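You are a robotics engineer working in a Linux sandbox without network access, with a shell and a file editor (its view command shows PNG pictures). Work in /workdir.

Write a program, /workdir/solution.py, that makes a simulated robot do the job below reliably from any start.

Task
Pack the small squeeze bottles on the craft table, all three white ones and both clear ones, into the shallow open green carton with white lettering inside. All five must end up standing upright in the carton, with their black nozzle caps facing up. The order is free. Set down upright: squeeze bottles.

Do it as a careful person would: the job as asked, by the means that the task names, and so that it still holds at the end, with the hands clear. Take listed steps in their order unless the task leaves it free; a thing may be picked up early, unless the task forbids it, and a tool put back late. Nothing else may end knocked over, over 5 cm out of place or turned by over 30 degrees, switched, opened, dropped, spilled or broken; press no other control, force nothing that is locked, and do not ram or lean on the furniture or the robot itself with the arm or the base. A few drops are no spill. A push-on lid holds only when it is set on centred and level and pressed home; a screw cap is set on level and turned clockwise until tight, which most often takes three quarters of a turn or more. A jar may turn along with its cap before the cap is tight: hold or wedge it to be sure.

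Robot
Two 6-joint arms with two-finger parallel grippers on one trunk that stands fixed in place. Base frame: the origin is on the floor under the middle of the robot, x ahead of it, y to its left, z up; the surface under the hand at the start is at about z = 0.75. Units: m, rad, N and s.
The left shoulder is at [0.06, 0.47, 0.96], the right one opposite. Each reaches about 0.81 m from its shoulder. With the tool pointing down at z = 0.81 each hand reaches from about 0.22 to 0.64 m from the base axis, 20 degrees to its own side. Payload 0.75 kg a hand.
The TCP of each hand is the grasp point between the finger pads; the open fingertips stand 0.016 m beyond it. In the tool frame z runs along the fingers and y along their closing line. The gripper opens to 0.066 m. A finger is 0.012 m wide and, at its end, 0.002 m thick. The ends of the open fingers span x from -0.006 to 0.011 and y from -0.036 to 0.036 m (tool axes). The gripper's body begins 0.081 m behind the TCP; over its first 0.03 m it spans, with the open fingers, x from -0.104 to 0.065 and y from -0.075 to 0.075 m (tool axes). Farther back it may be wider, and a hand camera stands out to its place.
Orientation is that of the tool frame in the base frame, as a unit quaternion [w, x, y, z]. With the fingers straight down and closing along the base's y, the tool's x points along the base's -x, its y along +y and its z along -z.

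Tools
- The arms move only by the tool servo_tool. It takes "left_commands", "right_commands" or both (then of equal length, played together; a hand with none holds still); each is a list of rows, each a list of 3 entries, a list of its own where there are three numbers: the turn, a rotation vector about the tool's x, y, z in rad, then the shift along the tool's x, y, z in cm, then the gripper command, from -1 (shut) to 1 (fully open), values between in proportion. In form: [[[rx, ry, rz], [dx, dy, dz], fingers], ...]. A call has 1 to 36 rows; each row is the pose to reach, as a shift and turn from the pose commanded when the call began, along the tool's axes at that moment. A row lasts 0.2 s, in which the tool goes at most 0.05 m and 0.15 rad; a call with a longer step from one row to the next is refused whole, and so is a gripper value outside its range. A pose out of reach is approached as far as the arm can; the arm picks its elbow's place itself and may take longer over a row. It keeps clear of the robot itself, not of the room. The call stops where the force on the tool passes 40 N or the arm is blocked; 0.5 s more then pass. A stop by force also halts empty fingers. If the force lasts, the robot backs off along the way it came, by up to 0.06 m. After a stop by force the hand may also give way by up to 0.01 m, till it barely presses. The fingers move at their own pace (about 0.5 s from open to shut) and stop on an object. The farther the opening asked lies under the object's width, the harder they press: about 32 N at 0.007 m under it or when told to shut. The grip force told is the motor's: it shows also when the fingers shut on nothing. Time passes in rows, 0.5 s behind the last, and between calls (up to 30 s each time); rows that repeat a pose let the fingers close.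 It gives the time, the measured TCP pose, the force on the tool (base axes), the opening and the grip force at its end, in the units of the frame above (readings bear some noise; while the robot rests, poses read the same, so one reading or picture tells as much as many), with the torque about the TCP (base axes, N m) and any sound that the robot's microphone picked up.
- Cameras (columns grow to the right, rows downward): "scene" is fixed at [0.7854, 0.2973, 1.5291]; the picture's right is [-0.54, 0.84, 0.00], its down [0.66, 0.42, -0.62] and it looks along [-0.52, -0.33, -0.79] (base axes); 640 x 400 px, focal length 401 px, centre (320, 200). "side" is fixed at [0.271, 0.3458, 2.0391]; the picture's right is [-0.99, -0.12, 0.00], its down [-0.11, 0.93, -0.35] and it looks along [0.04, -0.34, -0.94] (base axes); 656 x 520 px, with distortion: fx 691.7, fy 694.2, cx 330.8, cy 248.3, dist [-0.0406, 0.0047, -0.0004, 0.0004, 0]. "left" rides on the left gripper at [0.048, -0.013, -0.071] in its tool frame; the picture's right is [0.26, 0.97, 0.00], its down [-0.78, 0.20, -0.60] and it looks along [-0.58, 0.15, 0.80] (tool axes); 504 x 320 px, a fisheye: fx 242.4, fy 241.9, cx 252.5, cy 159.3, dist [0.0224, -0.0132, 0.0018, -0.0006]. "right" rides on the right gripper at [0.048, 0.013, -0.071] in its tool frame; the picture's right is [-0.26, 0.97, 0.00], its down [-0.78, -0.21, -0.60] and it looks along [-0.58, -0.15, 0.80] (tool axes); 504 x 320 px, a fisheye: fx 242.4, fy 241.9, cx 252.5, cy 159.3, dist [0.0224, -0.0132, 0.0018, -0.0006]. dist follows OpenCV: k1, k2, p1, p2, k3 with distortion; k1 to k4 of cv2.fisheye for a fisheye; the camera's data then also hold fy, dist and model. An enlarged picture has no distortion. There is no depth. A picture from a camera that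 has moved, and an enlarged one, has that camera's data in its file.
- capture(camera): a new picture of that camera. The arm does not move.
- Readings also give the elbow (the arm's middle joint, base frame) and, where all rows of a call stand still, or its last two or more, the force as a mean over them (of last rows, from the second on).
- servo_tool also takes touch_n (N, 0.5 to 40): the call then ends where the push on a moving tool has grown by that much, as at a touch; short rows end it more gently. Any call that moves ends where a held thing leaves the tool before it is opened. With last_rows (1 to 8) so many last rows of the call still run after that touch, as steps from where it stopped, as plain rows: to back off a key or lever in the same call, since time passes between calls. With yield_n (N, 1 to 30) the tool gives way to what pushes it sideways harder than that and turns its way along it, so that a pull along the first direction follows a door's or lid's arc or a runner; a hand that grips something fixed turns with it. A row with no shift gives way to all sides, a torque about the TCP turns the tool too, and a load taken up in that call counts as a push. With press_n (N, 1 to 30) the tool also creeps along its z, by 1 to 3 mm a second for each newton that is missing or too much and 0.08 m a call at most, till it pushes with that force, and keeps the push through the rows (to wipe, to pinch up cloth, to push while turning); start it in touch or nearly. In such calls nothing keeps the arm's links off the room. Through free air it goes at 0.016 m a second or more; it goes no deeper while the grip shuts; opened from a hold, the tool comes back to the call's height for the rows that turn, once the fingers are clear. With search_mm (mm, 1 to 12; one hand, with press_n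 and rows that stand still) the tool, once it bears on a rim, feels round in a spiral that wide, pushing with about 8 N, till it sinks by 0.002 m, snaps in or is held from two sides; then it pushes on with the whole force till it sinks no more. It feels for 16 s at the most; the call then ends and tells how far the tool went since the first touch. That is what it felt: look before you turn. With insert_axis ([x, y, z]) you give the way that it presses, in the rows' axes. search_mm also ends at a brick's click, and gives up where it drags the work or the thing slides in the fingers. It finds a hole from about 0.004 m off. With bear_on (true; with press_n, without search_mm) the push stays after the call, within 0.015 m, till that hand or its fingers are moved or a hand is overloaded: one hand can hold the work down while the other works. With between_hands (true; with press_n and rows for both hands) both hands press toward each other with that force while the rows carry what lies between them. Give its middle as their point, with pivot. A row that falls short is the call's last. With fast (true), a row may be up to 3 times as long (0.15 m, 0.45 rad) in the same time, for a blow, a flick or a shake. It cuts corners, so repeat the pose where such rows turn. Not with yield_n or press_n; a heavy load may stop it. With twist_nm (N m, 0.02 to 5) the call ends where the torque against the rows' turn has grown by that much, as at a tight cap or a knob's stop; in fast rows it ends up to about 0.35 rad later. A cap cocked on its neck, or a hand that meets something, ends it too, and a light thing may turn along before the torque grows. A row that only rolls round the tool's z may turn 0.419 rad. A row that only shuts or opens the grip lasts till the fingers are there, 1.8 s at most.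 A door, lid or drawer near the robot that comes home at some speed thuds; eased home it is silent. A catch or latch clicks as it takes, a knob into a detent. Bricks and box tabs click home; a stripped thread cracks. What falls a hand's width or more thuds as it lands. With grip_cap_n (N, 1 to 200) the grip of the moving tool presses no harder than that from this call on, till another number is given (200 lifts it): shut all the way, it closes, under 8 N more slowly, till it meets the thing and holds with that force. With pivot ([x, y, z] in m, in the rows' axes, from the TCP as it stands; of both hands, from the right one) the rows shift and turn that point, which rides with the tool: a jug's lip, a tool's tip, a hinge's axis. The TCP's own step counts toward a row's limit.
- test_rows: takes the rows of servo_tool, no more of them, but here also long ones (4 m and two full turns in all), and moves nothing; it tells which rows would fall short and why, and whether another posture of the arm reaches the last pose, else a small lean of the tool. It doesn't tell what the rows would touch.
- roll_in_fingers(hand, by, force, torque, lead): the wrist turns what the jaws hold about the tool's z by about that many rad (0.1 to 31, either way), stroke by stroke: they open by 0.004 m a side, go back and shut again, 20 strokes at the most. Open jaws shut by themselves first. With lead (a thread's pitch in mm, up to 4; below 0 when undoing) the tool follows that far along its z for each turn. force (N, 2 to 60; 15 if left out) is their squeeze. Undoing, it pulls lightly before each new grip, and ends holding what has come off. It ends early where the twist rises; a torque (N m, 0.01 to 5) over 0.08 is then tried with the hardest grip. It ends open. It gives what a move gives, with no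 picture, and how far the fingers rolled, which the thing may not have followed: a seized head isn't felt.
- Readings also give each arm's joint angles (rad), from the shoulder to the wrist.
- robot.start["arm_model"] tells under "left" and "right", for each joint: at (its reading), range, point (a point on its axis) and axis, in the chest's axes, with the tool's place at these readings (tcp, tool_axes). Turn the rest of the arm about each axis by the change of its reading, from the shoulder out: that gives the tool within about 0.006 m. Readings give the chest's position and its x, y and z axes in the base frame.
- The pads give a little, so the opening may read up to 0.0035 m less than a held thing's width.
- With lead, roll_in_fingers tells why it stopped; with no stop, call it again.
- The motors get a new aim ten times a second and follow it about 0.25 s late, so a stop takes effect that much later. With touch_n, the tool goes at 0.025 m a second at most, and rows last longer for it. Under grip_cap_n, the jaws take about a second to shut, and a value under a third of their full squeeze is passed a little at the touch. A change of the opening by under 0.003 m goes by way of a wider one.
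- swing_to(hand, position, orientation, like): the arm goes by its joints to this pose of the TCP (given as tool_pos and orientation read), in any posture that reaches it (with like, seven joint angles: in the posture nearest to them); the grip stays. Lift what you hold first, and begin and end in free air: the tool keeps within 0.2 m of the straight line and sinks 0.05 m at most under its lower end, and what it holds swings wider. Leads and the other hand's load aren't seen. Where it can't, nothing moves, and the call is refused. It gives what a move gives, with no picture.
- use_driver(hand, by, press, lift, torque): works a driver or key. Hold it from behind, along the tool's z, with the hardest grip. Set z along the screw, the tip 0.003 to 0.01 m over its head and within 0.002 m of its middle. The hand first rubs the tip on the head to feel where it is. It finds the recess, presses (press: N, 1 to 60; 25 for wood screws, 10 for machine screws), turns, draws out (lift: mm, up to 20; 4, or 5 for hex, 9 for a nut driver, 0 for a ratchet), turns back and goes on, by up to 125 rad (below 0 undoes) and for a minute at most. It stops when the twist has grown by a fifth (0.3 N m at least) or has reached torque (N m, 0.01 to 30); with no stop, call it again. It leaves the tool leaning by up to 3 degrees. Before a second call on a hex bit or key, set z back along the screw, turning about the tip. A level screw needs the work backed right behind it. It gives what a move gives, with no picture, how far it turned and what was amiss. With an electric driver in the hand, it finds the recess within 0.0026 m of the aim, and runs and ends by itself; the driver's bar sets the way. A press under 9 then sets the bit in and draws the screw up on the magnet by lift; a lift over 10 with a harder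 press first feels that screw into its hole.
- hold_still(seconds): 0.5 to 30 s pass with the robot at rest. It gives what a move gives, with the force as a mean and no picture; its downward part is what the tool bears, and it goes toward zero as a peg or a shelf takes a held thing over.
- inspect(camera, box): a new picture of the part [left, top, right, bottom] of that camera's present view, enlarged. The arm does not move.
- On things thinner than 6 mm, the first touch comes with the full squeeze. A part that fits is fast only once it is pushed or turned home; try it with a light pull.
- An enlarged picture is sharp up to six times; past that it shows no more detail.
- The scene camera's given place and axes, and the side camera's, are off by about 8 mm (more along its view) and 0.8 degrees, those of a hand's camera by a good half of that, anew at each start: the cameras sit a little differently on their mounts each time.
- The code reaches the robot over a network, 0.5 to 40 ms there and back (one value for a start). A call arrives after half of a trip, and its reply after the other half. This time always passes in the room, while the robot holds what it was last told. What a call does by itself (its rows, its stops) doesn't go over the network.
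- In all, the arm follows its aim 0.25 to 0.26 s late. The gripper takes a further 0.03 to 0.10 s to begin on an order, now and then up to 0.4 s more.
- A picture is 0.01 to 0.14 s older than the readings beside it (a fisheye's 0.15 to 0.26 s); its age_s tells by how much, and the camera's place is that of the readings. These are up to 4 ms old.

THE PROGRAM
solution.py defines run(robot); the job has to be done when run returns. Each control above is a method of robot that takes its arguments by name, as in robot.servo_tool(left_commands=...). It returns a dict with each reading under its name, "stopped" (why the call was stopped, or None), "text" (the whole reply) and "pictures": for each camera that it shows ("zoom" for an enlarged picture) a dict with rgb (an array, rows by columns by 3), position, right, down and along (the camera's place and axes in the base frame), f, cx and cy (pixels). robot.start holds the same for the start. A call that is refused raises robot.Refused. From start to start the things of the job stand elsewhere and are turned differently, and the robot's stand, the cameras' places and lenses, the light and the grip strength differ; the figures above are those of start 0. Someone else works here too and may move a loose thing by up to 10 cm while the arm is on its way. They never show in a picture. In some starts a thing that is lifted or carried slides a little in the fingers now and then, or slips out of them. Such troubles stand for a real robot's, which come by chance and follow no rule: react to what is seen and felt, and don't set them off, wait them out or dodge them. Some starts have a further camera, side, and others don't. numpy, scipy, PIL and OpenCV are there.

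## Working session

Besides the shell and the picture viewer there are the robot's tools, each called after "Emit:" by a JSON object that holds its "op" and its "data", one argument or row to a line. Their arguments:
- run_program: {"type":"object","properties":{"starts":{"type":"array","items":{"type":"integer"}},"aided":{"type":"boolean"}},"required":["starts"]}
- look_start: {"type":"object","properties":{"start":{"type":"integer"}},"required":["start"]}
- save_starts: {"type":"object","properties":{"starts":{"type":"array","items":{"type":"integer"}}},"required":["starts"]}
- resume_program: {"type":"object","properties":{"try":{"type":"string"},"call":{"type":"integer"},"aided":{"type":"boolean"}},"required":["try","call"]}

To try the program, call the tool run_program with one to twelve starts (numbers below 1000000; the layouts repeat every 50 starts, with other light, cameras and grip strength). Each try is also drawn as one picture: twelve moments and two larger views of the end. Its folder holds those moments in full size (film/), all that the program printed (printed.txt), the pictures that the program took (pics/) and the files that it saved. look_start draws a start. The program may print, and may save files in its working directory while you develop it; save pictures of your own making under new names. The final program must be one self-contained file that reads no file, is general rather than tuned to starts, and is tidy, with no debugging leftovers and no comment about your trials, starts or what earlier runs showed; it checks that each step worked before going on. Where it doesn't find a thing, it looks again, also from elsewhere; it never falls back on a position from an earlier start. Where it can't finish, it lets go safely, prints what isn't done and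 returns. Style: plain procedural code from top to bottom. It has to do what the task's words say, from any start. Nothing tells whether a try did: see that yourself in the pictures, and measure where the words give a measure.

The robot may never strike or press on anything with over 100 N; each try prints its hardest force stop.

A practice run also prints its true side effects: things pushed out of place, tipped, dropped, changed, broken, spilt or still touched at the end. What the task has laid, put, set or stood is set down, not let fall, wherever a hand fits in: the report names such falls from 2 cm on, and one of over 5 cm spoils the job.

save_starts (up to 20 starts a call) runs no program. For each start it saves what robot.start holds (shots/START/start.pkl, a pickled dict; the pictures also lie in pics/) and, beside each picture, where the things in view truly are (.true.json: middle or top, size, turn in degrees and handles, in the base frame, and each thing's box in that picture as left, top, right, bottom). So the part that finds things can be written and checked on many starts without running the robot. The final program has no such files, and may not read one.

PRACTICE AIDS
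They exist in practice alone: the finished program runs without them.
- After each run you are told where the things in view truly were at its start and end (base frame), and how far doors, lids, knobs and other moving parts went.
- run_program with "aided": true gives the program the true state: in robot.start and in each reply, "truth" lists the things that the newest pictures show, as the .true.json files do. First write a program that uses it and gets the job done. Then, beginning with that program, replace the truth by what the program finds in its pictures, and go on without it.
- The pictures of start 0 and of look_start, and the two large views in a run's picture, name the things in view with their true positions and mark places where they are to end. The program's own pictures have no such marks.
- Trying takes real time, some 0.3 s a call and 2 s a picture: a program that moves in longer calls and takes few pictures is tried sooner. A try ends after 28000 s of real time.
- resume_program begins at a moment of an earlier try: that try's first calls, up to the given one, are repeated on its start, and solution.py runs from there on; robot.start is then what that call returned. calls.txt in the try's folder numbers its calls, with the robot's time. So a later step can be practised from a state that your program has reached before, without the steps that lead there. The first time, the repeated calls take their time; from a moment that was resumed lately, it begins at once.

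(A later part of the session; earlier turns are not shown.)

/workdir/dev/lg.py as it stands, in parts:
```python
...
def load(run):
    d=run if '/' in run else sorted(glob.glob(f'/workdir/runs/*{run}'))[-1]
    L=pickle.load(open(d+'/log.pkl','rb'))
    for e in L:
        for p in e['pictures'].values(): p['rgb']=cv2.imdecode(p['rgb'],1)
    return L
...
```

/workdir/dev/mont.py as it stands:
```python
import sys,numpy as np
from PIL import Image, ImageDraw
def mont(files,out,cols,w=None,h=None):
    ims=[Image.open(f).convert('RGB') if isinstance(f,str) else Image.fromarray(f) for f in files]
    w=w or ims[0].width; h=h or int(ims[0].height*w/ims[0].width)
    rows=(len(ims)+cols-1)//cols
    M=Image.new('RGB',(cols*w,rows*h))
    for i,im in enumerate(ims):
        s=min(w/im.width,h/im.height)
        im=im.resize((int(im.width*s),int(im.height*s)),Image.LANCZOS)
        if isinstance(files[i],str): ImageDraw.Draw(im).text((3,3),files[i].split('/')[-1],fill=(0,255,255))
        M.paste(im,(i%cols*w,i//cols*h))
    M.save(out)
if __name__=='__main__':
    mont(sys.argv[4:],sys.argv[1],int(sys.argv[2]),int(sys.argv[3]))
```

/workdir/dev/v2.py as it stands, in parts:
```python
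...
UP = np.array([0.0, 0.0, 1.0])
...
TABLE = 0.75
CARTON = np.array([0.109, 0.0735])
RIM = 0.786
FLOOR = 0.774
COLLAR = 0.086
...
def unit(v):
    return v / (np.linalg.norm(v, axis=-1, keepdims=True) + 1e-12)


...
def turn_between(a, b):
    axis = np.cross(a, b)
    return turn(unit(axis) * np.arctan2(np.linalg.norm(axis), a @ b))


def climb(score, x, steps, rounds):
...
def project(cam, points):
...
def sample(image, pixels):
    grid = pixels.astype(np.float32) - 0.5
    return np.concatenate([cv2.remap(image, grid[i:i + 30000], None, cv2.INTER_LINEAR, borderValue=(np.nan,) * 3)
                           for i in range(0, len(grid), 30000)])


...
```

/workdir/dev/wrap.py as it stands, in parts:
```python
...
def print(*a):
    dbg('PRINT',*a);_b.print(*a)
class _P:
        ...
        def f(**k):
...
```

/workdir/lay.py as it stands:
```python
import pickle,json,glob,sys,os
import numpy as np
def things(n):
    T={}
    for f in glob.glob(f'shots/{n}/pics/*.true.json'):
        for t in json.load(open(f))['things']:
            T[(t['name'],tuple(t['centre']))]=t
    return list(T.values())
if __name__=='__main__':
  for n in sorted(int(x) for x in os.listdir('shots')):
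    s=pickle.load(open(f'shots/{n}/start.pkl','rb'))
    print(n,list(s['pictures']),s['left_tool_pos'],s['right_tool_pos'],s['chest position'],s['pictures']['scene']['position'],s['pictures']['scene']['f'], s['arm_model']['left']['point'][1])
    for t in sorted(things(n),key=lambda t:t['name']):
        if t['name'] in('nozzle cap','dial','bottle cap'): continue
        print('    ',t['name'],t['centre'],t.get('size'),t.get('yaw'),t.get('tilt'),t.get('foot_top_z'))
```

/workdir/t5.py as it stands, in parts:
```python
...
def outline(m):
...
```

View /workdir/m.png

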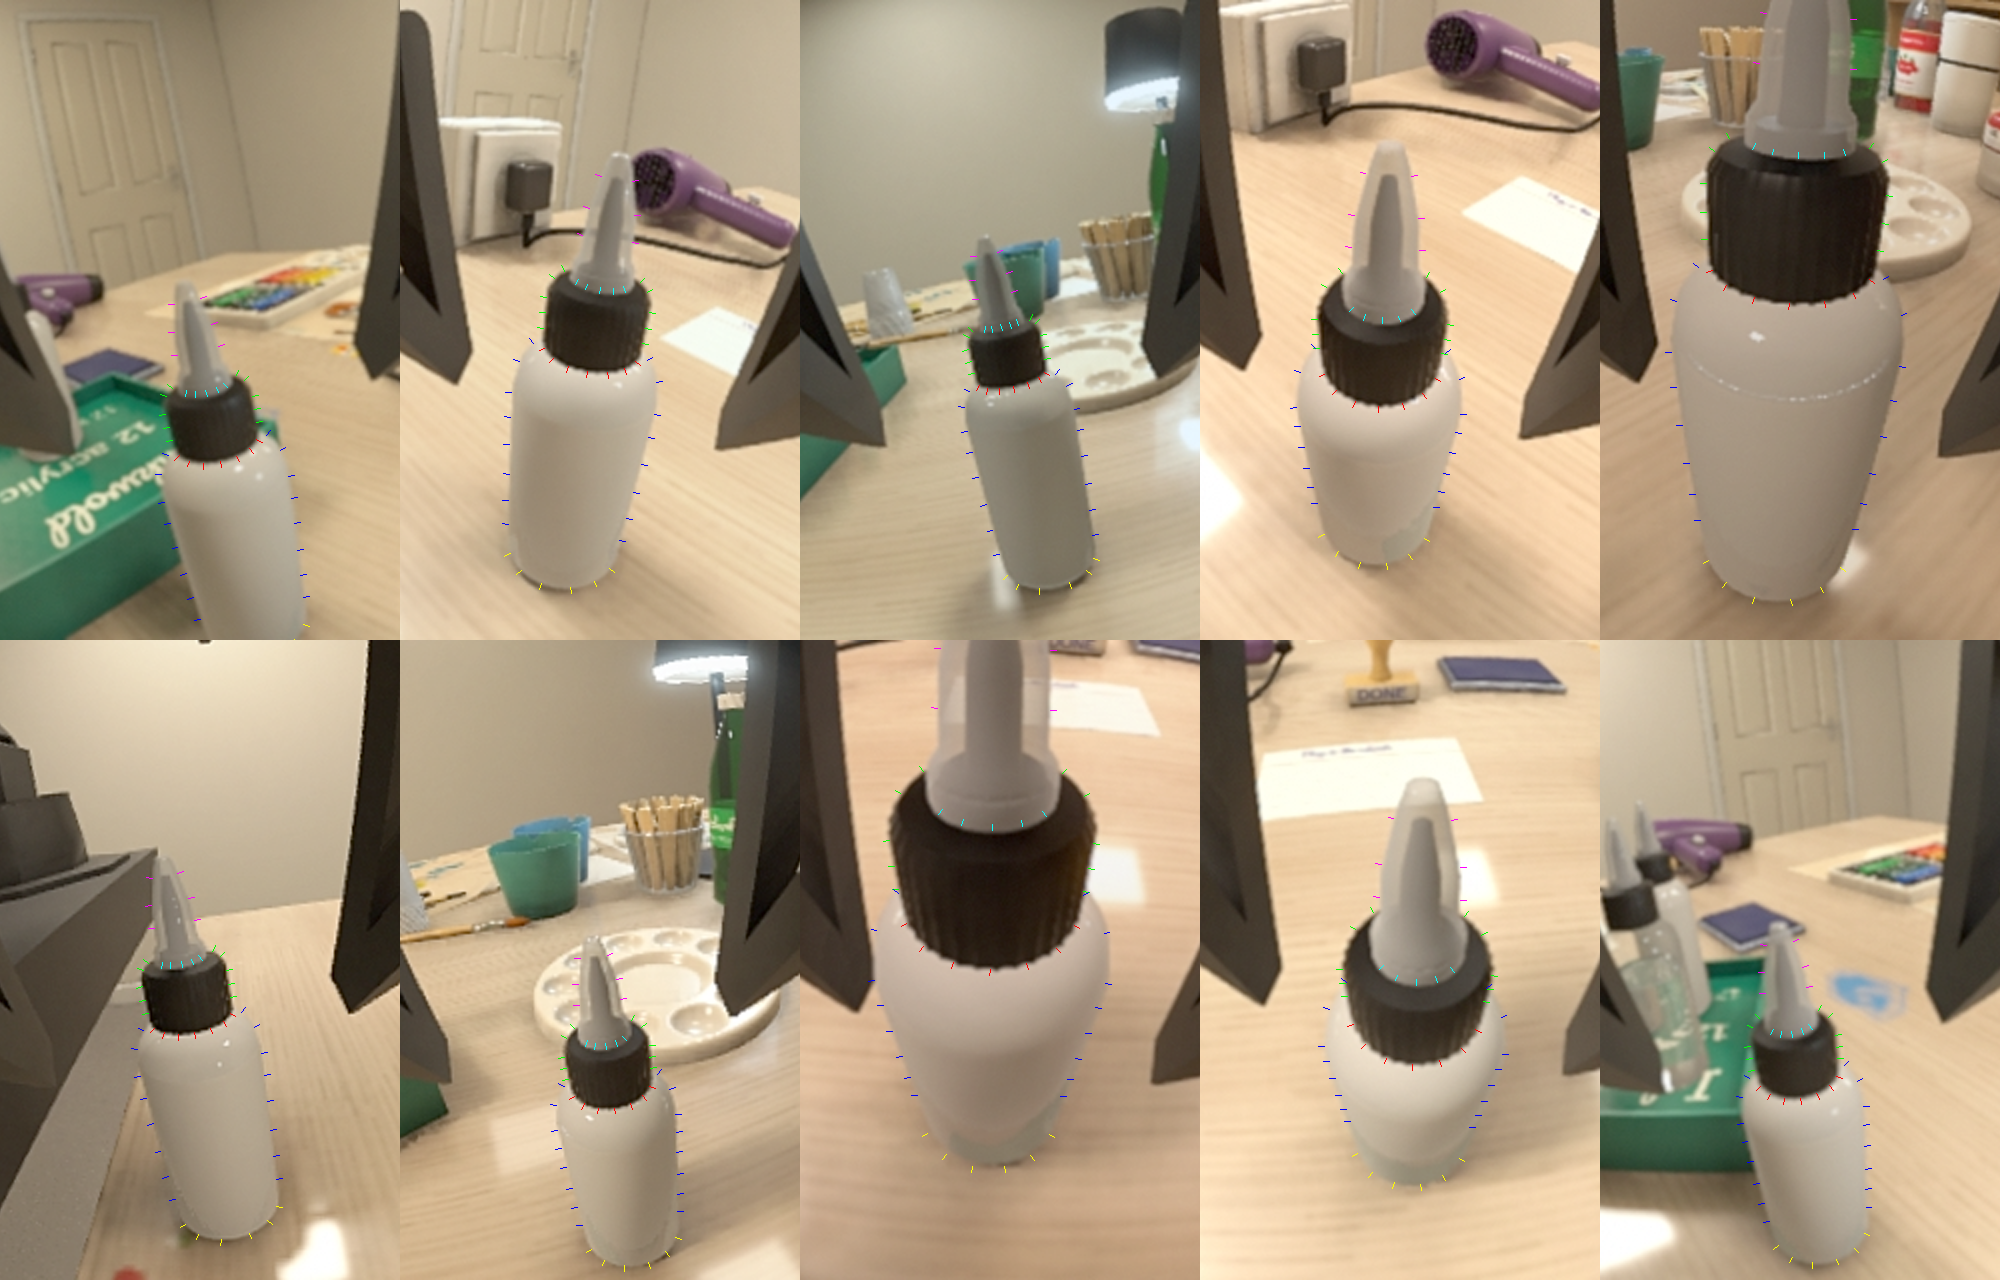

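```bash
cd /workdir && cat > dev/see.py <<'E'
import itertools,functools,cv2,numpy as np
from scipy import ndimage
from scipy.optimize import least_squares
from v2 import unit,turn,turn_between,climb,project,sample,UP,COLLAR,TABLE,FLOOR,RIM,CARTON,carried
np.set_printoptions(precision=4, suppress=True, linewidth=200)

# Outline of a bottle (mm, degrees): radius, height, rounding, direction of the edge's normal, part.
LOWER, CAP, UPPER, NOZZLE, BODY = range(5)
CONTOUR = np.array([(r / 1e3, z / 1e3, q / 1e3, np.radians(90 + side * (a - 90)), part) for r, z, q, a, part in [
    (11.5, 81, 0, 0, CAP), (11.5, 85, 0, 0, CAP), (11.5, 89, 0, 0, CAP), (11.5, 90, 4.4, 30, CAP), (11.5, 90, 4.4, 50, CAP),
    (5.3, 104, 0, 8, NOZZLE), (4.8, 110, 0, 8, NOZZLE), (3.2, 117, 0, 12, NOZZLE), (18, 65, 13, 15, BODY),
    *[(18, z, 0, 0, BODY) for z in (8, 20, 32, 44, 54, 62)], *[(18, 2.2, 2.2, a, BODY) for a in (-30, -55, -78)]]
    for side in (1, -1)]).T
ARCS = np.array([(0.01135, 0.078, np.radians(a), 1, LOWER) for a in range(-66, 67, 22)]
                + [(0.0069, 0.0945, np.radians(a), -1, UPPER) for a in range(-50, 51, 25)]).T
PART = np.r_[CONTOUR[4], ARCS[4]]

def develop(picture):
    rgb=picture['rgb']
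    if rgb.ndim<3: rgb=cv2.imdecode(rgb,1)
    raw=rgb
    rgb = cv2.GaussianBlur(rgb.astype(np.float32), (0, 0), 0.6)
    red, green = rgb[..., 0], rgb[..., 1]
    dy, dx = np.gradient(rgb, axis=(0, 1))
    flow = cv2.GaussianBlur(np.dstack([dx * dx - dy * dy, 2 * dx * dy, dx * dx + dy * dy]).reshape(dx.shape + (3,)).sum(3), (0, 0), 0.7)
    return dict(picture, rgb=raw, smooth=rgb, light=np.log(rgb.mean(2) + 15), green=(green - red) / (green + red + 20),
                flow=flow[..., :2] / (flow[..., 2:] + 12))

def bottle_outline(cam, feet, axes):
    axes = np.broadcast_to(axes, feet.shape)
    eye = cam["position"] - feet
    height = (eye * axes).sum(1, keepdims=True)
    front = eye - height * axes
    away = np.linalg.norm(front, axis=1, keepdims=True) + 1e-6
    frame = np.stack([front / away, np.cross(axes, front / away), axes], 1)
    r, z, q, a, _ = CONTOUR
    rise = np.arctan2(height - z, away)
    normals = np.stack([np.minimum(r / away, 1) * (np.cos(a) * np.cos(rise)) ** 2 - np.sin(a) * np.sin(rise),
                        np.cos(a) + 0 * rise, np.sin(a) * np.cos(rise)], -1)
    points = z[:, None] * UP + (r - q)[:, None] * unit(normals * [1, 1, 0]) + q[:, None] * normals
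    r, z, a, sign, _ = ARCS
    rim = np.stack([r * np.cos(a), r * np.sin(a), z], -1) + 0 * feet[:, None]
    out = sign[:, None] * unit(np.stack([(height - z) * np.cos(a), (height - z) * np.sin(a), r - away * np.cos(a)], -1))
    points, normals = feet[:, None] + np.concatenate([points, rim], 1) @ frame, np.concatenate([normals, out], 1) @ frame
    pixels = project(cam, points)
    return pixels, unit(project(cam, points + 0.001 * normals) - pixels)

def agreement(cam, pixels, normals):
    flow = sample(cam["flow"], pixels)
    return flow[..., 0] * (normals[..., 0] ** 2 - normals[..., 1] ** 2) + 2 * flow[..., 1] * normals[..., 0] * normals[..., 1]

def features(cam, feet, axes, reach):
    pixels, normals = bottle_outline(cam, feet, axes)
    step = np.nan_to_num(np.tanh((sample(cam["light"], pixels + reach * normals) - sample(cam["light"], pixels - reach * normals)) / 0.5))
    agree = np.nan_to_num(agreement(cam, pixels, normals))
    return np.stack([step[:, PART == k].mean(1) for k in (LOWER, CAP, UPPER)]+[agree[:,PART==k].mean(1) for k in range(5)],1)

def bottle_score(cam, feet, axes, reach):
    F=features(cam,feet,axes,reach)
    return F@[0.15,0.15,0.15,0,0.1,0,0.05,0.25]+0.15*np.minimum(F[:,0],F[:,2])

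def show(cam,foot,axis,k=2,im=None):
    if im is None: im=cv2.resize((255*(cam['rgb']/255.)**0.7).astype(np.uint8),None,fx=k,fy=k,interpolation=cv2.INTER_CUBIC)
    uv,n=bottle_outline(cam,foot[None],axis)
    for q,m,t in zip(uv[0],n[0],PART.astype(int)):
        cv2.line(im,tuple((q*k).round().astype(int)),tuple(((q+3*m*(k<3))*k).round().astype(int)),[(255,0,0),(0,255,0),(0,255,255),(255,0,255),(0,0,255),(255,255,0)][t],1)
    return im

def snap(cam, outline, x, signed, prior, reaches):
    for reach in reaches:
        pixels, normals = outline(x)
        t = np.arange(-reach - 1, reach + 1.01, 0.25)
        profile = sample(cam["smooth"], pixels[:, None] + t[:, None] * normals[:, None])
        slope, t = profile[:, 8:] - profile[:, :-8], t[4:-4]
        slope = np.nan_to_num(np.where(signed[:, None], slope.mean(2), np.linalg.norm(slope, axis=2) / 1.7))
        best = slope.argmax(1)
        weight = np.clip(slope.max(1) / 20, 0, 1) * (np.abs(t[best]) < reach)
        edges = pixels + t[best, None] * normals

        def misfit(x):
            off = ((outline(x)[0] - edges) * normals).sum(1) / (0.25 * reach)
            return np.r_[weight * off * (1 + off ** 2) ** -0.4, prior(x)]

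        x = least_squares(misfit, x, x_scale=0.01, max_nfev=8).x
    return x

def fit_bottle(cam, foot, axis, prior, icp=True):
    collar = foot + COLLAR * axis
    distance = np.linalg.norm(cam["position"] - collar)
    view = unit(cam["position"] - collar)
    side = unit(np.cross(axis, view))
    reach = np.clip(0.002 * cam["f"] / distance, 1, 3)

    def pose(x):
        axes = unit(axis + x[:, 3:] @ [side, np.cross(side, axis)])
        return collar + x[:, :3] @ [side, np.cross(view, side), view] - COLLAR * axes, axes

    x, _ = climb(lambda x: bottle_score(cam, *pose(x), reach) - 0.004 * (prior(*pose(x)) ** 2).sum(1), np.zeros(5),
                 [0.0015, 0.0015, 0.04 * distance, 0.05, 0.05], 2 if icp else 5)
    if icp: x = snap(cam, lambda x: [v[0] for v in bottle_outline(cam, *pose(x[None]))], x, PART < NOZZLE,
             lambda x: prior(*pose(x[None]))[0], (reach + 1, 2, 1.5))
    feet, axes = pose(x[None])
    return feet[0], axes[0], bottle_score(cam, feet, axes, reach)[0]

def standing(pivot, level, lean, drop):
    return lambda feet, axes: np.c_[axes[:, :2] / lean, (((feet - pivot) * axes).sum(1) + pivot[2] - level) / drop]

def bottles_near(cam, foot, axis, radius, rise, prior, count=3, icp=True):
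    steps = np.arange(-radius, radius + 1e-4, 0.002)
    across = np.array(list(itertools.product(steps, steps, (-rise, 0, rise))))
    feet = foot + across @ turn_between(UP, axis).T
    reach = np.clip(0.002 * cam["f"] / np.linalg.norm(cam["position"] - foot - COLLAR * axis), 1, 5)
    scores = bottle_score(cam, feet, axis, reach)
    pixels = project(cam, feet + COLLAR * axis)
    fits = []
    for _ in range(count):
        best = scores.argmax()
        fits.append(fit_bottle(cam, feet[best], axis, prior, icp))
        scores = np.where(np.linalg.norm(pixels - pixels[best], axis=1) < 3 * reach, -1, scores)
    return fits
E
sed -i 's/np.dstack(\[dx \* dx - dy \* dy, 2 \* dx \* dy, dx \* dx + dy \* dy\]).reshape(dx.shape + (3,)).sum(3)/np.stack([dx * dx - dy * dy, 2 * dx * dy, dx * dx + dy * dy], 2).sum(3)/' dev/see.py
cat > t10.py <<'E'
import sys,pickle,time;sys.path.insert(0,'dev')
from see import *
from mont import mont
S=pickle.load(open('handset.pkl','rb'))
icp=int(sys.argv[1]);out=[];t0=time.time()
for n,s in enumerate(S):
    if s['tag'][0]!='look': continue
    B=[t for t in s['truth'] if 'squeeze' in t['name'] and t['centre'][2]<0.8]
    if not B: continue
    seen=np.array(s['tag'][2].split('[')[1].split(']')[0].split(),float)
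    t=min(B,key=lambda t:np.linalg.norm(np.array(t['centre'])[:2]-seen[:2]));true=np.r_[t['centre'][:2],0.75]
    cam=develop(s['cam']);far=s['tag'][1]=='0.07'
    fits=bottles_near(cam,true,UP,0.04 if far else 0.02,0.015 if far else 0.008,standing(s['pos'],TABLE,0.07,0.005),2,icp)
    foot,axis,sc=max(fits,key=lambda f:f[2])
    fix=turn_between(axis,UP);f=s['pos']+fix@(foot-s['pos'])
    out.append((n,s['run'],s['cyc'],s['tag'][1],f-true,s['rot'].T@axis-s['rot'].T@UP,sc,foot,axis,'clear' in t['name']))
pickle.dump(out,open(f'o{icp}.pkl','wb'))
print('time',(time.time()-t0)/len(out))
for tag in('0.07','0.03','0'):
    O=[o for o in out if o[3]==tag];E=np.array([o[4] for o in O])*1000;sc=np.array([o[6] for o in O])
    print(tag,'err xy pct',np.percentile(np.linalg.norm(E[:,:2],axis=1),[50,90,99,100]).round(1),'z',E[:,2].mean().round(1),E[:,2].std().round(1),'score',np.percentile(sc,[0,2,10,50]).round(2))
import collections
G=collections.defaultdict(list)
for o in out: G[o[1],o[2]].append(o)
for k in range(4):
    da=[np.degrees(np.linalg.norm(g[k][5]-np.median([o[5] for o in g],0))) for g in G.values() if len(g)==4]
    dp=[1000*np.linalg.norm((g[k][4]-np.median([o[4] for o in g],0))[:2]) for g in G.values() if len(g)==4]
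    print('look',k,'axis dev',np.percentile(da,[50,90,99,100]).round(1),'pos dev',np.percentile(dp,[50,90,99,100]).round(1))
E
(python3 t10.py 1 > o1.txt &  python3 t10.py 0 > o0.txt; wait); cat o1.txt o0.txt
```

```text
time 0.18337108889680023
0.07 err xy pct [ 4.7 12.6 19.4 20.4] z -1.4 3.9 score [0.71 0.74 0.77 0.87]
0.03 err xy pct [ 3.3 10.7 21.7 27.1] z -0.3 3.4 score [0.72 0.73 0.79 0.86]
0 err xy pct [ 3.  10.7 16.9 18.4] z 0.3 2.9 score [0.36 0.68 0.77 0.87]
look 0 axis dev [0.4 2.3 5.5 7.2] pos dev [2.  6.4 8.4 9.2]
look 1 axis dev [0.2 0.5 1.7 2.6] pos dev [0.5 1.4 3.5 3.5]
look 2 axis dev [0.2 0.4 1.  1.6] pos dev [0.4 1.  1.7 3. ]
look 3 axis dev [0.2 0.7 2.6 3.6] pos dev [ 0.9  2.2  9.2 13.9]
time 0.11627065974747074
0.07 err xy pct [ 6.8 18.  32.3 68. ] z -1.9 3.9 score [0.75 0.79 0.83 0.89]
0.03 err xy pct [ 4.7 11.9 23.  27.3] z -0.8 3.6 score [0.79 0.81 0.83 0.89]
0 err xy pct [ 3.6 11.5 18.5 19.7] z -0.2 3.0 score [0.44 0.74 0.81 0.9 ]
look 0 axis dev [1.2 4.  6.2 6.3] pos dev [ 4.2 10.  31.7 65.2]
look 1 axis dev [0.6 1.7 6.  6.6] pos dev [1.  2.8 4.4 5.4]
look 2 axis dev [0.6 1.6 4.2 4.3] pos dev [0.9 2.5 4.3 4.6]
look 3 axis dev [0.6 2.  4.3 4.8] pos dev [ 1.1  3.2 13.4 16.5]
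```

```bash
cd /workdir && cat > t11.py <<'E'
import sys,pickle,collections;sys.path.insert(0,'dev')
from see import *
S=pickle.load(open('handset.pkl','rb'));out=pickle.load(open('o1.pkl','rb'))
G=collections.defaultdict(list)
for o in out: G[o[1],o[2]].append(o)
last=None
for (run,cyc),g in G.items():
    s=S[g[0][0]]
    H=[h for h in S if h['run']==run and h['cyc']==cyc and h['tag'][0]=='held']
    e=np.median([o[4] for o in g],0)*1000
    txt=''
    if len(H)>=2:
        h=H[-1];B=[t for t in h['truth'] if 'nozzle' in t['name']]
        if B:
            t=min(B,key=lambda t:np.linalg.norm(np.array(t['centre'])-h['pos']))
            loc=np.array(h['tag'][2].split('[')[2].split(']')[0].split(),float)/1000
            o=g[-1];fix=turn_between(o[8],UP)
            skew=S[o[0]]['rot'].T@fix@S[o[0]]['rot']
            c=h['pos']+h['rot']@skew@loc+0.014*UP
            txt='put err %s'%np.round(1000*(c-t['centre']))
    if run!=last: print(run)
    last=run
    print('   ',s['hand'][0],S[g[-1][0]]['pos'][:2].round(2),'pick err',e.round(0),'tilt',np.degrees(np.linalg.norm(g[-1][5])).round(1),txt)
print([(o[0],o[1],o[3],o[6].round(2)) for o in out if o[6]<0.7])
E
python3 t11.py
```

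```text
/006_start1
    l [ 0.28 -0.21] pick err [ 4. -1.  4.] tilt 2.8 put err [11.  5.  3.]
    r [ 0.63 -0.1 ] pick err [-1.  3. -1.] tilt 1.2 put err [-1.  3.  1.]
    l [0.3  0.17] pick err [ 3.  6. -2.] tilt 0.4 put err [ 5.  4. -1.]
    l [0.42 0.18] pick err [ 1.  3. -1.] tilt 0.9 put err [ 3.  1. -1.]
    r [0.42 0.  ] pick err [-1.  3. -1.] tilt 1.2 put err [-0.  3. -0.]
/006_start2
    r [ 0.27 -0.13] pick err [ 2. -1.  1.] tilt 1.4 put err [ 5. -3. -1.]
    r [ 0.38 -0.23] pick err [ 1. -3.  0.] tilt 1.2 put err [ 3. -2.  0.]
    l [0.29 0.31] pick err [-7. -5. -3.] tilt 2.6 put err [-2. -4.  3.]
    l [0.54 0.22] pick err [ 1. -2.  2.] tilt 3.2 put err [-1. -6.  1.]
    r [ 0.3  -0.07] pick err [ 2. -4. -0.] tilt 1.1 put err [ 3. -1. -2.]
/006_start3
    r [ 0.31 -0.28] pick err [-3.  4. -0.] tilt 0.7 put err [-1.  2.  2.]
    r [ 0.31 -0.05] pick err [-2.  5.  2.] tilt 1.2 put err [1. 5. 1.]
    r [ 0.23 -0.13] pick err [-3.  5.  2.] tilt 1.0 put err [0. 5. 0.]
    l [0.3  0.17] pick err [-1. -1.  0.] tilt 1.5 put err [-2. -4.  3.]
    l [0.48 0.22] pick err [-0. -2.  2.] tilt 1.6 put err [ 2. -6. -2.]
/006_start4
    r [ 0.31 -0.36] pick err [ 3.  1. -6.] tilt 1.7 
/006_start5
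    l [0.33 0.34] pick err [2. 1. 1.] tilt 2.6 put err [2. 2. 2.]
    l [0.32 0.1 ] pick err [-0. -1.  3.] tilt 2.0 put err [ 1. -0.  2.]
    r [ 0.41 -0.21] pick err [12.  3.  2.] tilt 4.2 put err [15. -5. -2.]
    l [0.36 0.23] pick err [-1. -1.  2.] tilt 1.3 put err [ 2. -1.  0.]
    r [ 0.3  -0.17] pick err [  9. -21.  -9.] tilt 3.2 
/006_start6
    l [ 0.24 -0.04] pick err [ -0.   2. -10.] tilt 4.8 put err [-3. -4. -4.]
    l [0.39 0.33] pick err [ 1. -2. -2.] tilt 4.2 put err [ 3. -3. -4.]
    r [ 0.33 -0.13] pick err [3. 5. 2.] tilt 2.8 put err [-1.  5. -1.]
    r [ 0.39 -0.23] pick err [ 1.  0. -1.] tilt 2.3 put err [ 3.  3. -2.]
    l [0.28 0.29] pick err [ 8. -1.  1.] tilt 4.7 put err [ 3. -7. -4.]
007_start10
    l [0.31 0.4 ] pick err [-1. -1.  1.] tilt 0.5 put err [2. 2. 0.]
    l [0.23 0.07] pick err [1. 5. 0.] tilt 1.3 put err [ 1.  4. -1.]
    l [ 0.38 -0.05] pick err [ 2.  5. -1.] tilt 0.6 put err [ 2.  5. -1.]
    l [0.42 0.41] pick err [-1.  1.  1.] tilt 0.8 put err [ 2.  4. -2.]
    r [ 0.32 -0.19] pick err [ -5. -17.  -8.] tilt 2.9 
    r [ 0.32 -0.19] pick err [ -5. -16.  -8.] tilt 3.2 
    r [ 0.33 -0.18] pick err [ -5. -16.  -8.] tilt 3.6 
    r [ 0.3  -0.18] pick err [ -6. -17.  -9.] tilt 3.7 
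007_start11
    l [ 0.33 -0.14] pick err [-5. -4.  6.] tilt 4.0 put err [-0.  0.  8.]
    r [ 0.44 -0.19] pick err [-8.  9. -7.] tilt 3.8 put err [-3.  8. -2.]
    l [0.44 0.3 ] pick err [ 0. -2.  3.] tilt 3.6 put err [-1. -5.  3.]
    r [ 0.43 -0.11] pick err [ 4. 11.  4.] tilt 5.4 put err [ 4. 11.  2.]
    l [0.32 0.16] pick err [-3. -5.  4.] tilt 3.8 put err [-4. -4.  3.]
007_start12
    r [0.24 0.15] pick err [1. 3. 3.] tilt 2.5 
    r [0.25 0.15] pick err [3. 2. 3.] tilt 1.6 put err [-0. -4.  1.]
    r [ 0.29 -0.16] pick err [-3. -1. -0.] tilt 1.3 put err [ 3.  1. -2.]
    l [0.55 0.17] pick err [ 2.  0. -3.] tilt 1.5 put err [ 5.  0. -4.]
    r [ 0.39 -0.33] pick err [1. 1. 1.] tilt 2.0 put err [1. 1. 1.]
    r [ 0.41 -0.26] pick err [ 2. -0.  3.] tilt 2.2 
    r [ 0.41 -0.27] pick err [ 2. -1.  2.] tilt 2.2 
    r [ 0.41 -0.26] pick err [ 3. -1.  2.] tilt 2.3 
007_start13
    r [0.25 0.06] pick err [ 0.  3. -2.] tilt 2.7 put err [5. 4. 4.]
    l [ 0.36 -0.12] pick err [-5. -6.  1.] tilt 2.6 put err [-2. -7.  2.]
    r [ 0.38 -0.18] pick err [-6.  6. -1.] tilt 1.0 put err [-3.  5.  0.]
    l [0.32 0.36] pick err [-2.  0. -0.] tilt 2.6 put err [-2. -4.  1.]
    l [0.39 0.28] pick err [-0. -4.  1.] tilt 2.4 put err [ 0. -5. -0.]
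007_start14
    l [0.29 0.33] pick err [-1.  0.  1.] tilt 2.5 put err [2. 3. 1.]
    l [0.24 0.39] pick err [-1. -2.  1.] tilt 2.7 put err [3. 4. 1.]
    l [0.28 0.06] pick err [1. 3. 2.] tilt 3.3 put err [2. 2. 0.]
    r [ 0.33 -0.17] pick err [-2.  3. -1.] tilt 3.4 put err [-3.  5.  0.]
    l [ 0.32 -0.08] pick err [3. 4. 2.] tilt 3.7 put err [11.  4. -6.]
007_start15
    l [ 0.23 -0.03] pick err [ 1.  6. -2.] tilt 2.0 put err [ 3. -2. -5.]
    l [0.28 0.26] pick err [ 3.  4. -1.] tilt 1.8 put err [ 3.  1. -1.]
    r [ 0.37 -0.13] pick err [-6.  8. -1.] tilt 0.9 put err [-5.  5.  2.]
    r [ 0.44 -0.08] pick err [-1.  1.  1.] tilt 3.6 put err [ 2.  5. -1.]
    l [0.28 0.37] pick err [ 1.  4. -1.] tilt 1.8 put err [ 4.  3. -2.]
007_start16
    l [ 0.24 -0.17] pick err [-7. -1. -4.] tilt 3.4 put err [-2. -6.  0.]
    r [ 0.4  -0.14] pick err [ 9. -5. -2.] tilt 2.0 put err [ 6.  0. -5.]
    l [0.37 0.3 ] pick err [-0. -0. -0.] tilt 1.9 put err [-0. -2. -1.]
    l [0.26 0.25] pick err [ 3.  2. -0.] tilt 1.9 put err [ 3. -1. -2.]
    r [ 0.51 -0.1 ] pick err [ 0.  1. -5.] tilt 2.3 put err [ 4. -2. -5.]
/007_start4
    r [ 0.27 -0.24] pick err [ 0.  1. -5.] tilt 2.4 
    l [0.39 0.12] pick err [-6. -7. -3.] tilt 1.4 
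    l [0.42 0.19] pick err [-6. -6. -4.] tilt 1.5 put err [-1. -6. -2.]
    r [ 0.59 -0.23] pick err [ 2. -1.  3.] tilt 2.5 put err [-1.  4.  3.]
    r [ 0.39 -0.21] pick err [ 2. -2. -2.] tilt 2.3 put err [ 29. -65.  13.]
    l [0.38 0.13] pick err [-4. -5. -4.] tilt 1.6 put err [-1. -4. -1.]
/007_start5
    l [ 0.36 -0.15] pick err [ 2. -0.  4.] tilt 2.5 
    l [ 0.36 -0.16] pick err [ 2. -0.  4.] tilt 2.5 
    l [ 0.35 -0.16] pick err [ 2. -0.  4.] tilt 2.6 put err [3. 2. 5.]
    l [0.33 0.34] pick err [2. 1. 2.] tilt 2.4 put err [3. 1. 1.]
    r [0.33 0.1 ] pick err [ 14. -11.  -5.] tilt 3.3 put err [10. -7.  1.]
    l [0.36 0.23] pick err [-1. -1.  2.] tilt 1.2 put err [ 1. -1.  2.]
    r [ 0.42 -0.2 ] pick err [11.  2.  2.] tilt 4.2 put err [16. -7. -3.]
/007_start7
    l [ 0.29 -0.11] pick err [2. 1. 4.] tilt 2.6 put err [5. 1. 1.]
    l [0.31 0.21] pick err [-0. -0.  2.] tilt 1.9 put err [ 7.  0. -3.]
    l [0.28 0.32] pick err [-1. -2.  1.] tilt 1.6 put err [ 0. -1.  1.]
    r [ 0.53 -0.12] pick err [ 2. -1. -1.] tilt 0.2 put err [ 3.  1. -1.]
    r [ 0.32 -0.22] pick err [ 1. -1. -2.] tilt 0.4 put err [ 1. -0. -1.]
/007_start8
    l [ 0.43 -0.08] pick err [7. 2. 4.] tilt 3.7 put err [5. 3. 4.]
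    l [0.42 0.22] pick err [6. 3. 3.] tilt 1.9 put err [ 5.  1. -1.]
    r [ 0.34 -0.16] pick err [ 9. -3.  5.] tilt 3.0 put err [ 9. -7.  6.]
    l [ 0.28 -0.09] pick err [ 3. -0.  1.] tilt 3.6 put err [2. 2. 4.]
    l [0.32 0.17] pick err [ 3. -1.  2.] tilt 1.8 put err [3. 2. 3.]
/007_start9
    l [0.38 0.24] pick err [ 1. -1. -1.] tilt 1.4 put err [ 1. -3. -4.]
    l [0.51 0.18] pick err [-0. -2. -1.] tilt 3.5 put err [ 2. -4. -2.]
    r [ 0.51 -0.14] pick err [0. 0. 0.] tilt 1.5 put err [ 1.  2. -1.]
    r [ 0.53 -0.01] pick err [1. 0. 1.] tilt 2.4 put err [ 1.  1. -2.]
    r [ 0.25 -0.14] pick err [-1. -0. -0.] tilt 1.1 put err [ 1.  1. -2.]
[(206, '007_start10', '0', np.float64(0.42)), (209, '007_start10', '0', np.float64(0.67)), (213, '007_start10', '0', np.float64(0.68)), (217, '007_start10', '0', np.float64(0.67)), (267, '007_start12', '0', np.float64(0.36)), (372, '007_start14', '0', np.float64(0.69)), (613, '/007_start8', '0', np.float64(0.69))]
```

```bash
cd /workdir && cat >> dev/see.py <<'E'

def find_bottles(cam, prior, middle=(0.45, 0), half=(0.36, 0.6), level=TABLE, floor=0.4, count=12):
    x, y = np.meshgrid(*[np.arange(m - h, m + h, 0.0025) for m, h in zip(middle, half)], indexing="ij")
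    feet = np.stack([x, y, 0 * x + level], -1).reshape(-1, 3)
    toward = unit((cam["position"] - feet) * [1, 1, 0])
    cap, nozzle, shoulder = sample(cam["light"], project(cam, np.stack(
        [feet + r * toward + z * UP for r, z in ((0.011, 0.087), (0.004, 0.1), (0.017, 0.069))], 1))).T
    dark = (nozzle - cap > 0.1) & (shoulder - cap > 0.2)
    scores = np.zeros(len(feet))
    reach = np.clip(0.002 * cam["f"] / np.linalg.norm(cam["position"] - feet[dark], axis=1), 1, 4)
    scores[dark] = bottle_score(cam, feet[dark], UP, reach[:, None, None])
    peaks = np.flatnonzero((scores == ndimage.maximum_filter(scores.reshape(x.shape), 9).ravel()) & (scores > floor))
    return [fit_bottle(cam, feet[i], UP, prior)+(scores[i],feet[i]) for i in sorted(peaks, key=lambda i: -scores[i])[:count]]
E
cat > t12.py <<'E'
import sys,pickle,time;sys.path.insert(0,'dev')
from see import *
from lay import things
F=pickle.load(open('fixedset.pkl','rb'))
name=sys.argv[1]
D=[(n,f['run'],f['cam'],f['truth'],all(abs(a[0][1])>0.45 for a in f['arms'].values())) for n,f in enumerate(F) if f['name']==name][::2]
del F
for n in range(20):
    s=pickle.load(open(f'shots/{n}/start.pkl','rb'));D.append((1000+n,'shot',s['pictures'][name],things(n),False))
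out=[];t0=time.time()
for n,run,cam,truth,parked in D:
    cam=develop(cam)
    B=[t for t in truth if 'squeeze' in t['name']]
    C=np.array([np.array(t['centre'])+0.042*UP for t in B])
    fits=find_bottles(cam,standing(cam['position'],TABLE,0.01,0.001),floor=0.3)
    for foot,axis,sc,s0,f0 in fits:
        d=np.linalg.norm(project(cam,C)-project(cam,foot+COLLAR*axis),axis=1) if len(B) else np.array([99])
        j=d.argmin()
        out.append((n,run,parked,sc,s0,d[j],B[j] if len(B) else None,foot,features(cam,foot[None],axis,1.0)[0],len(B)))
pickle.dump(out,open(f'f_{name}.pkl','wb'))
print(name,(time.time()-t0)/len(D))
T=np.array([o[3] for o in out if o[5]<22]);N=np.array([o[3] for o in out if o[5]>=22])
print('near truth',np.histogram(T,np.arange(0,1.01,0.05))[0]);print('far',np.histogram(N,np.arange(0,1.01,0.05))[0])
E
(python3 t12.py scene > o1.txt &  python3 t12.py side > o0.txt; wait); cat o1.txt o0.txt
```

```text
scene 0.5568277299404144
near truth [  0   0   0   0   6  15  34  31  18  14   7  11   7  41  36 134 237 213  45   1]
far [  0   1   1   3  14  90 207  70  44  12   6   4   0   0   0   0   0   0   0   0]
side 0.7114234894514084
near truth [  0   0   0   1   2  18  47  30  13   8   5   7  10  26  46 132 215 157  69   0]
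far [  0   2   0   4  18 129 242 172  73  20  11   4   9   0   0   0   0   0   0   0]
```

```bash
cd /workdir && cat > t13.py <<'E'
import sys,pickle,collections;sys.path.insert(0,'dev')
from see import *
from lay import things
from mont import mont
F=pickle.load(open('fixedset.pkl','rb'))
def cam_of(n,name): return develop(F[n]['cam'] if n<1000 else pickle.load(open(f'shots/{n-1000}/start.pkl','rb'))['pictures'][name])
ims=[]
def crop(n,name,foot,txt):
    cam=cam_of(n,name);u,v=project(cam,foot+0.06*UP).astype(int)
    im=cv2.copyMakeBorder(cam['rgb'],60,60,60,60,0)[v+20:v+100,u+20:u+100]
    im=cv2.resize((255*(im/255.)**0.8).astype(np.uint8),None,fx=2.5,fy=2.5,interpolation=cv2.INTER_CUBIC);cv2.putText(im,txt,(2,14),0,0.45,(0,255,255),1);ims.append(im)
for name in('scene','side'):
    out=pickle.load(open(f'f_{name}.pkl','rb'))
    G=collections.defaultdict(list)
    for o in out:G[o[0]].append(o)
    low=[];cnt=collections.Counter()
    for n,g in G.items():
        if not g[0][2]: continue
        best={}
        for o in g:
            if o[5]<22 and tuple(o[6]['centre']) not in best and o[3]>0.5: best[tuple(o[6]['centre'])]=o
        cnt[len(best),g[0][9]]+=1
        low+=[o for o in best.values() if o[3]<0.72]
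    print(name,cnt)
    for o in sorted(low,key=lambda o:o[3])[:12]: crop(o[0],name,o[7],'T %d %.2f %.2f'%(o[0],o[3],o[4]))
    seen=set()
    for o in sorted([o for o in out if o[5]>=22],key=lambda o:-o[3]):
        k=(o[1],tuple((o[7][:2]*20).round()))
        if k in seen: continue
        seen.add(k);crop(o[0],name,o[7],'F %d %.2f %.2f'%(o[0],o[3],o[4]))
        if len(seen)>=8:break
mont(ims,'m.png',10)
E
python3 t13.py
```

```text
scene Counter({(5, 5): 36, (4, 5): 3, (3, 5): 1})
side Counter({(5, 5): 36, (4, 5): 3, (3, 5): 1})
```

View /workdir/m.png

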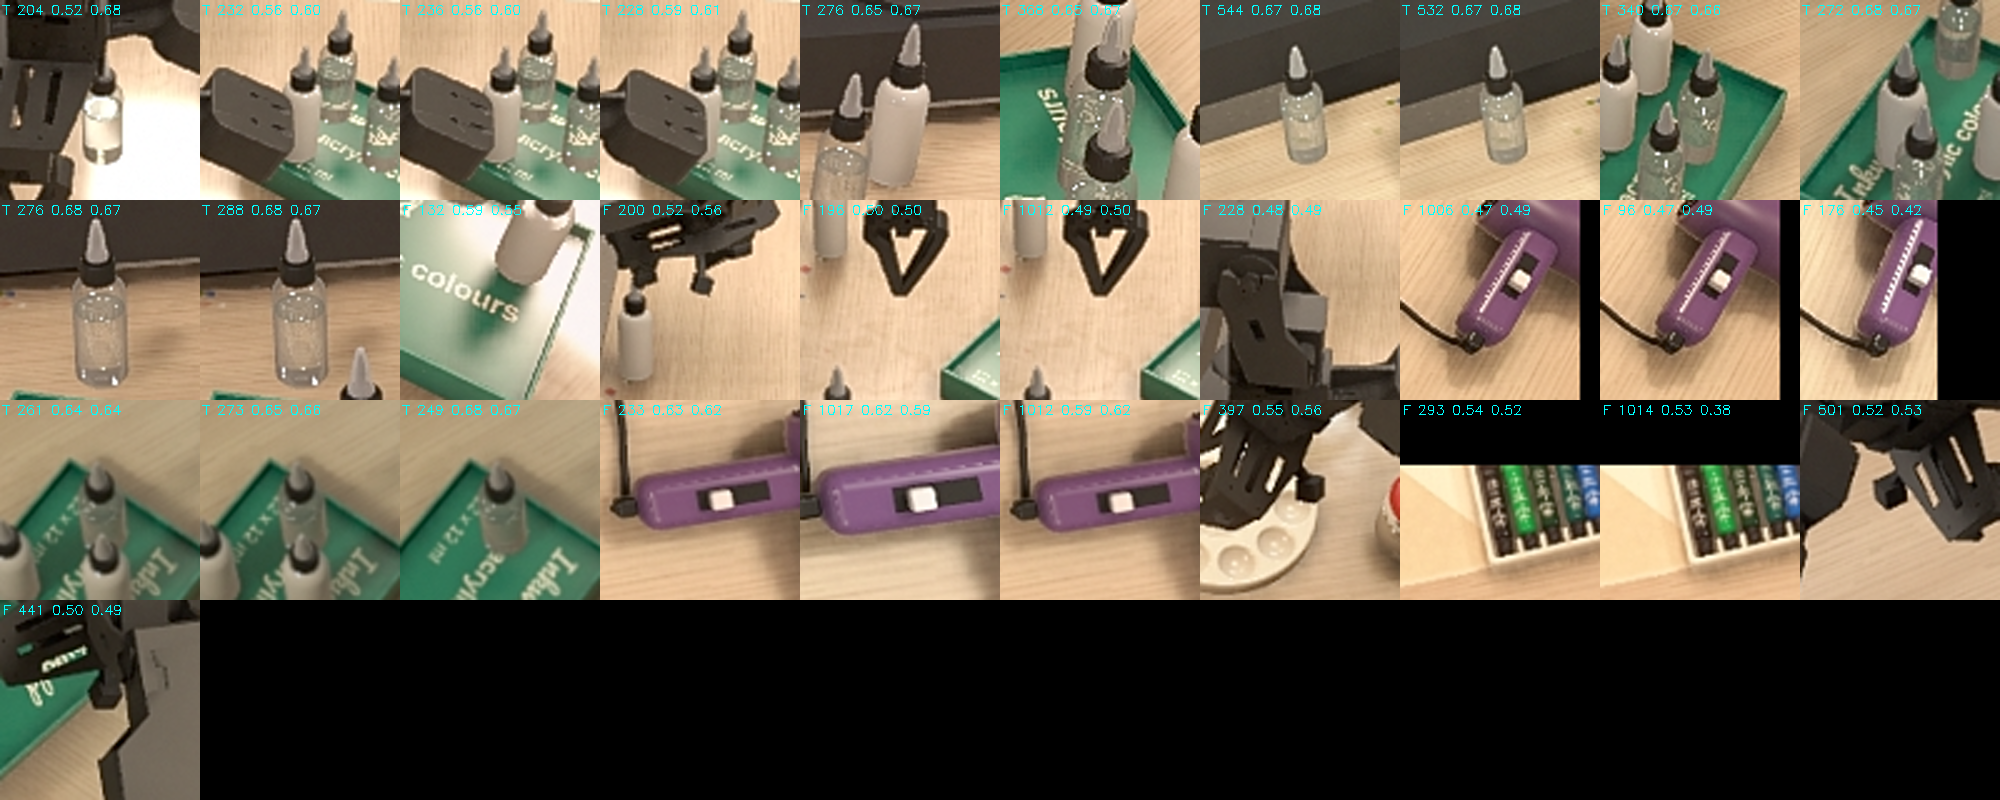

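```bash
cd /workdir && python3 - <<'E'
import sys,pickle;sys.path.insert(0,'dev')
from see import *
from mont import mont
F=pickle.load(open('fixedset.pkl','rb'))
ims=[];seen=set()
for f in F:
    if f['name']=='scene' and f['run'] not in seen and f['cyc']==0 and f['run'] not in('/006_start4','/006_start5'):
        seen.add(f['run']);ims.append(cv2.imdecode(f['cam']['rgb'],1));print(f['run'],f['cam']['position'],f['cam']['along'],f['cam']['f'])
mont(ims,'m.png',4,480)
E
```

```text
/006_start1 [ 0.8172 -0.3578  1.5549] [-0.491   0.4141 -0.7664] 526.1
/006_start2 [0.6742 0.335  1.5643] [-0.4158 -0.3609 -0.8348] 395.1
/006_start3 [0.6881 0.2501 1.562 ] [-0.4802 -0.2977 -0.8251] 413.7
/006_start6 [ 0.5681 -0.3731  1.5527] [-0.3799  0.4571 -0.8042] 460.3
007_start10 [ 0.6211 -0.3083  1.5874] [-0.4583  0.4009 -0.7932] 549.5
007_start11 [ 0.5705 -0.3544  1.5638] [-0.2928  0.4623 -0.837 ] 483.3
007_start12 [ 0.3741 -0.9888  1.6286] [-0.0577  0.7763 -0.6278] 549.5
007_start13 [ 1.0132 -0.52    1.6244] [-0.6237  0.4662 -0.6274] 549.5
007_start14 [1.0163 0.0151 1.3407] [-0.8302  0.1013 -0.5482] 549.5
007_start15 [ 1.0628 -0.3114  1.66  ] [-0.6847  0.3167 -0.6564] 549.5
007_start16 [ 0.7466 -0.5067  1.3365] [-0.5655  0.6149 -0.5496] 549.5
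/007_start4 [0.9105 0.0014 1.5451] [-0.6112 -0.0523 -0.7898] 406.9
/007_start5 [ 0.4864 -0.4539  1.5597] [-0.2178  0.5683 -0.7935] 478.9
/007_start7 [0.6461 0.3991 1.5894] [-0.3633 -0.4689 -0.8051] 448.9
/007_start8 [ 0.6729 -0.4682  1.496 ] [-0.4127  0.5922 -0.6921] 549.5
/007_start9 [ 1.0952 -0.3581  1.62  ] [-0.693   0.3318 -0.6401] 549.5
```

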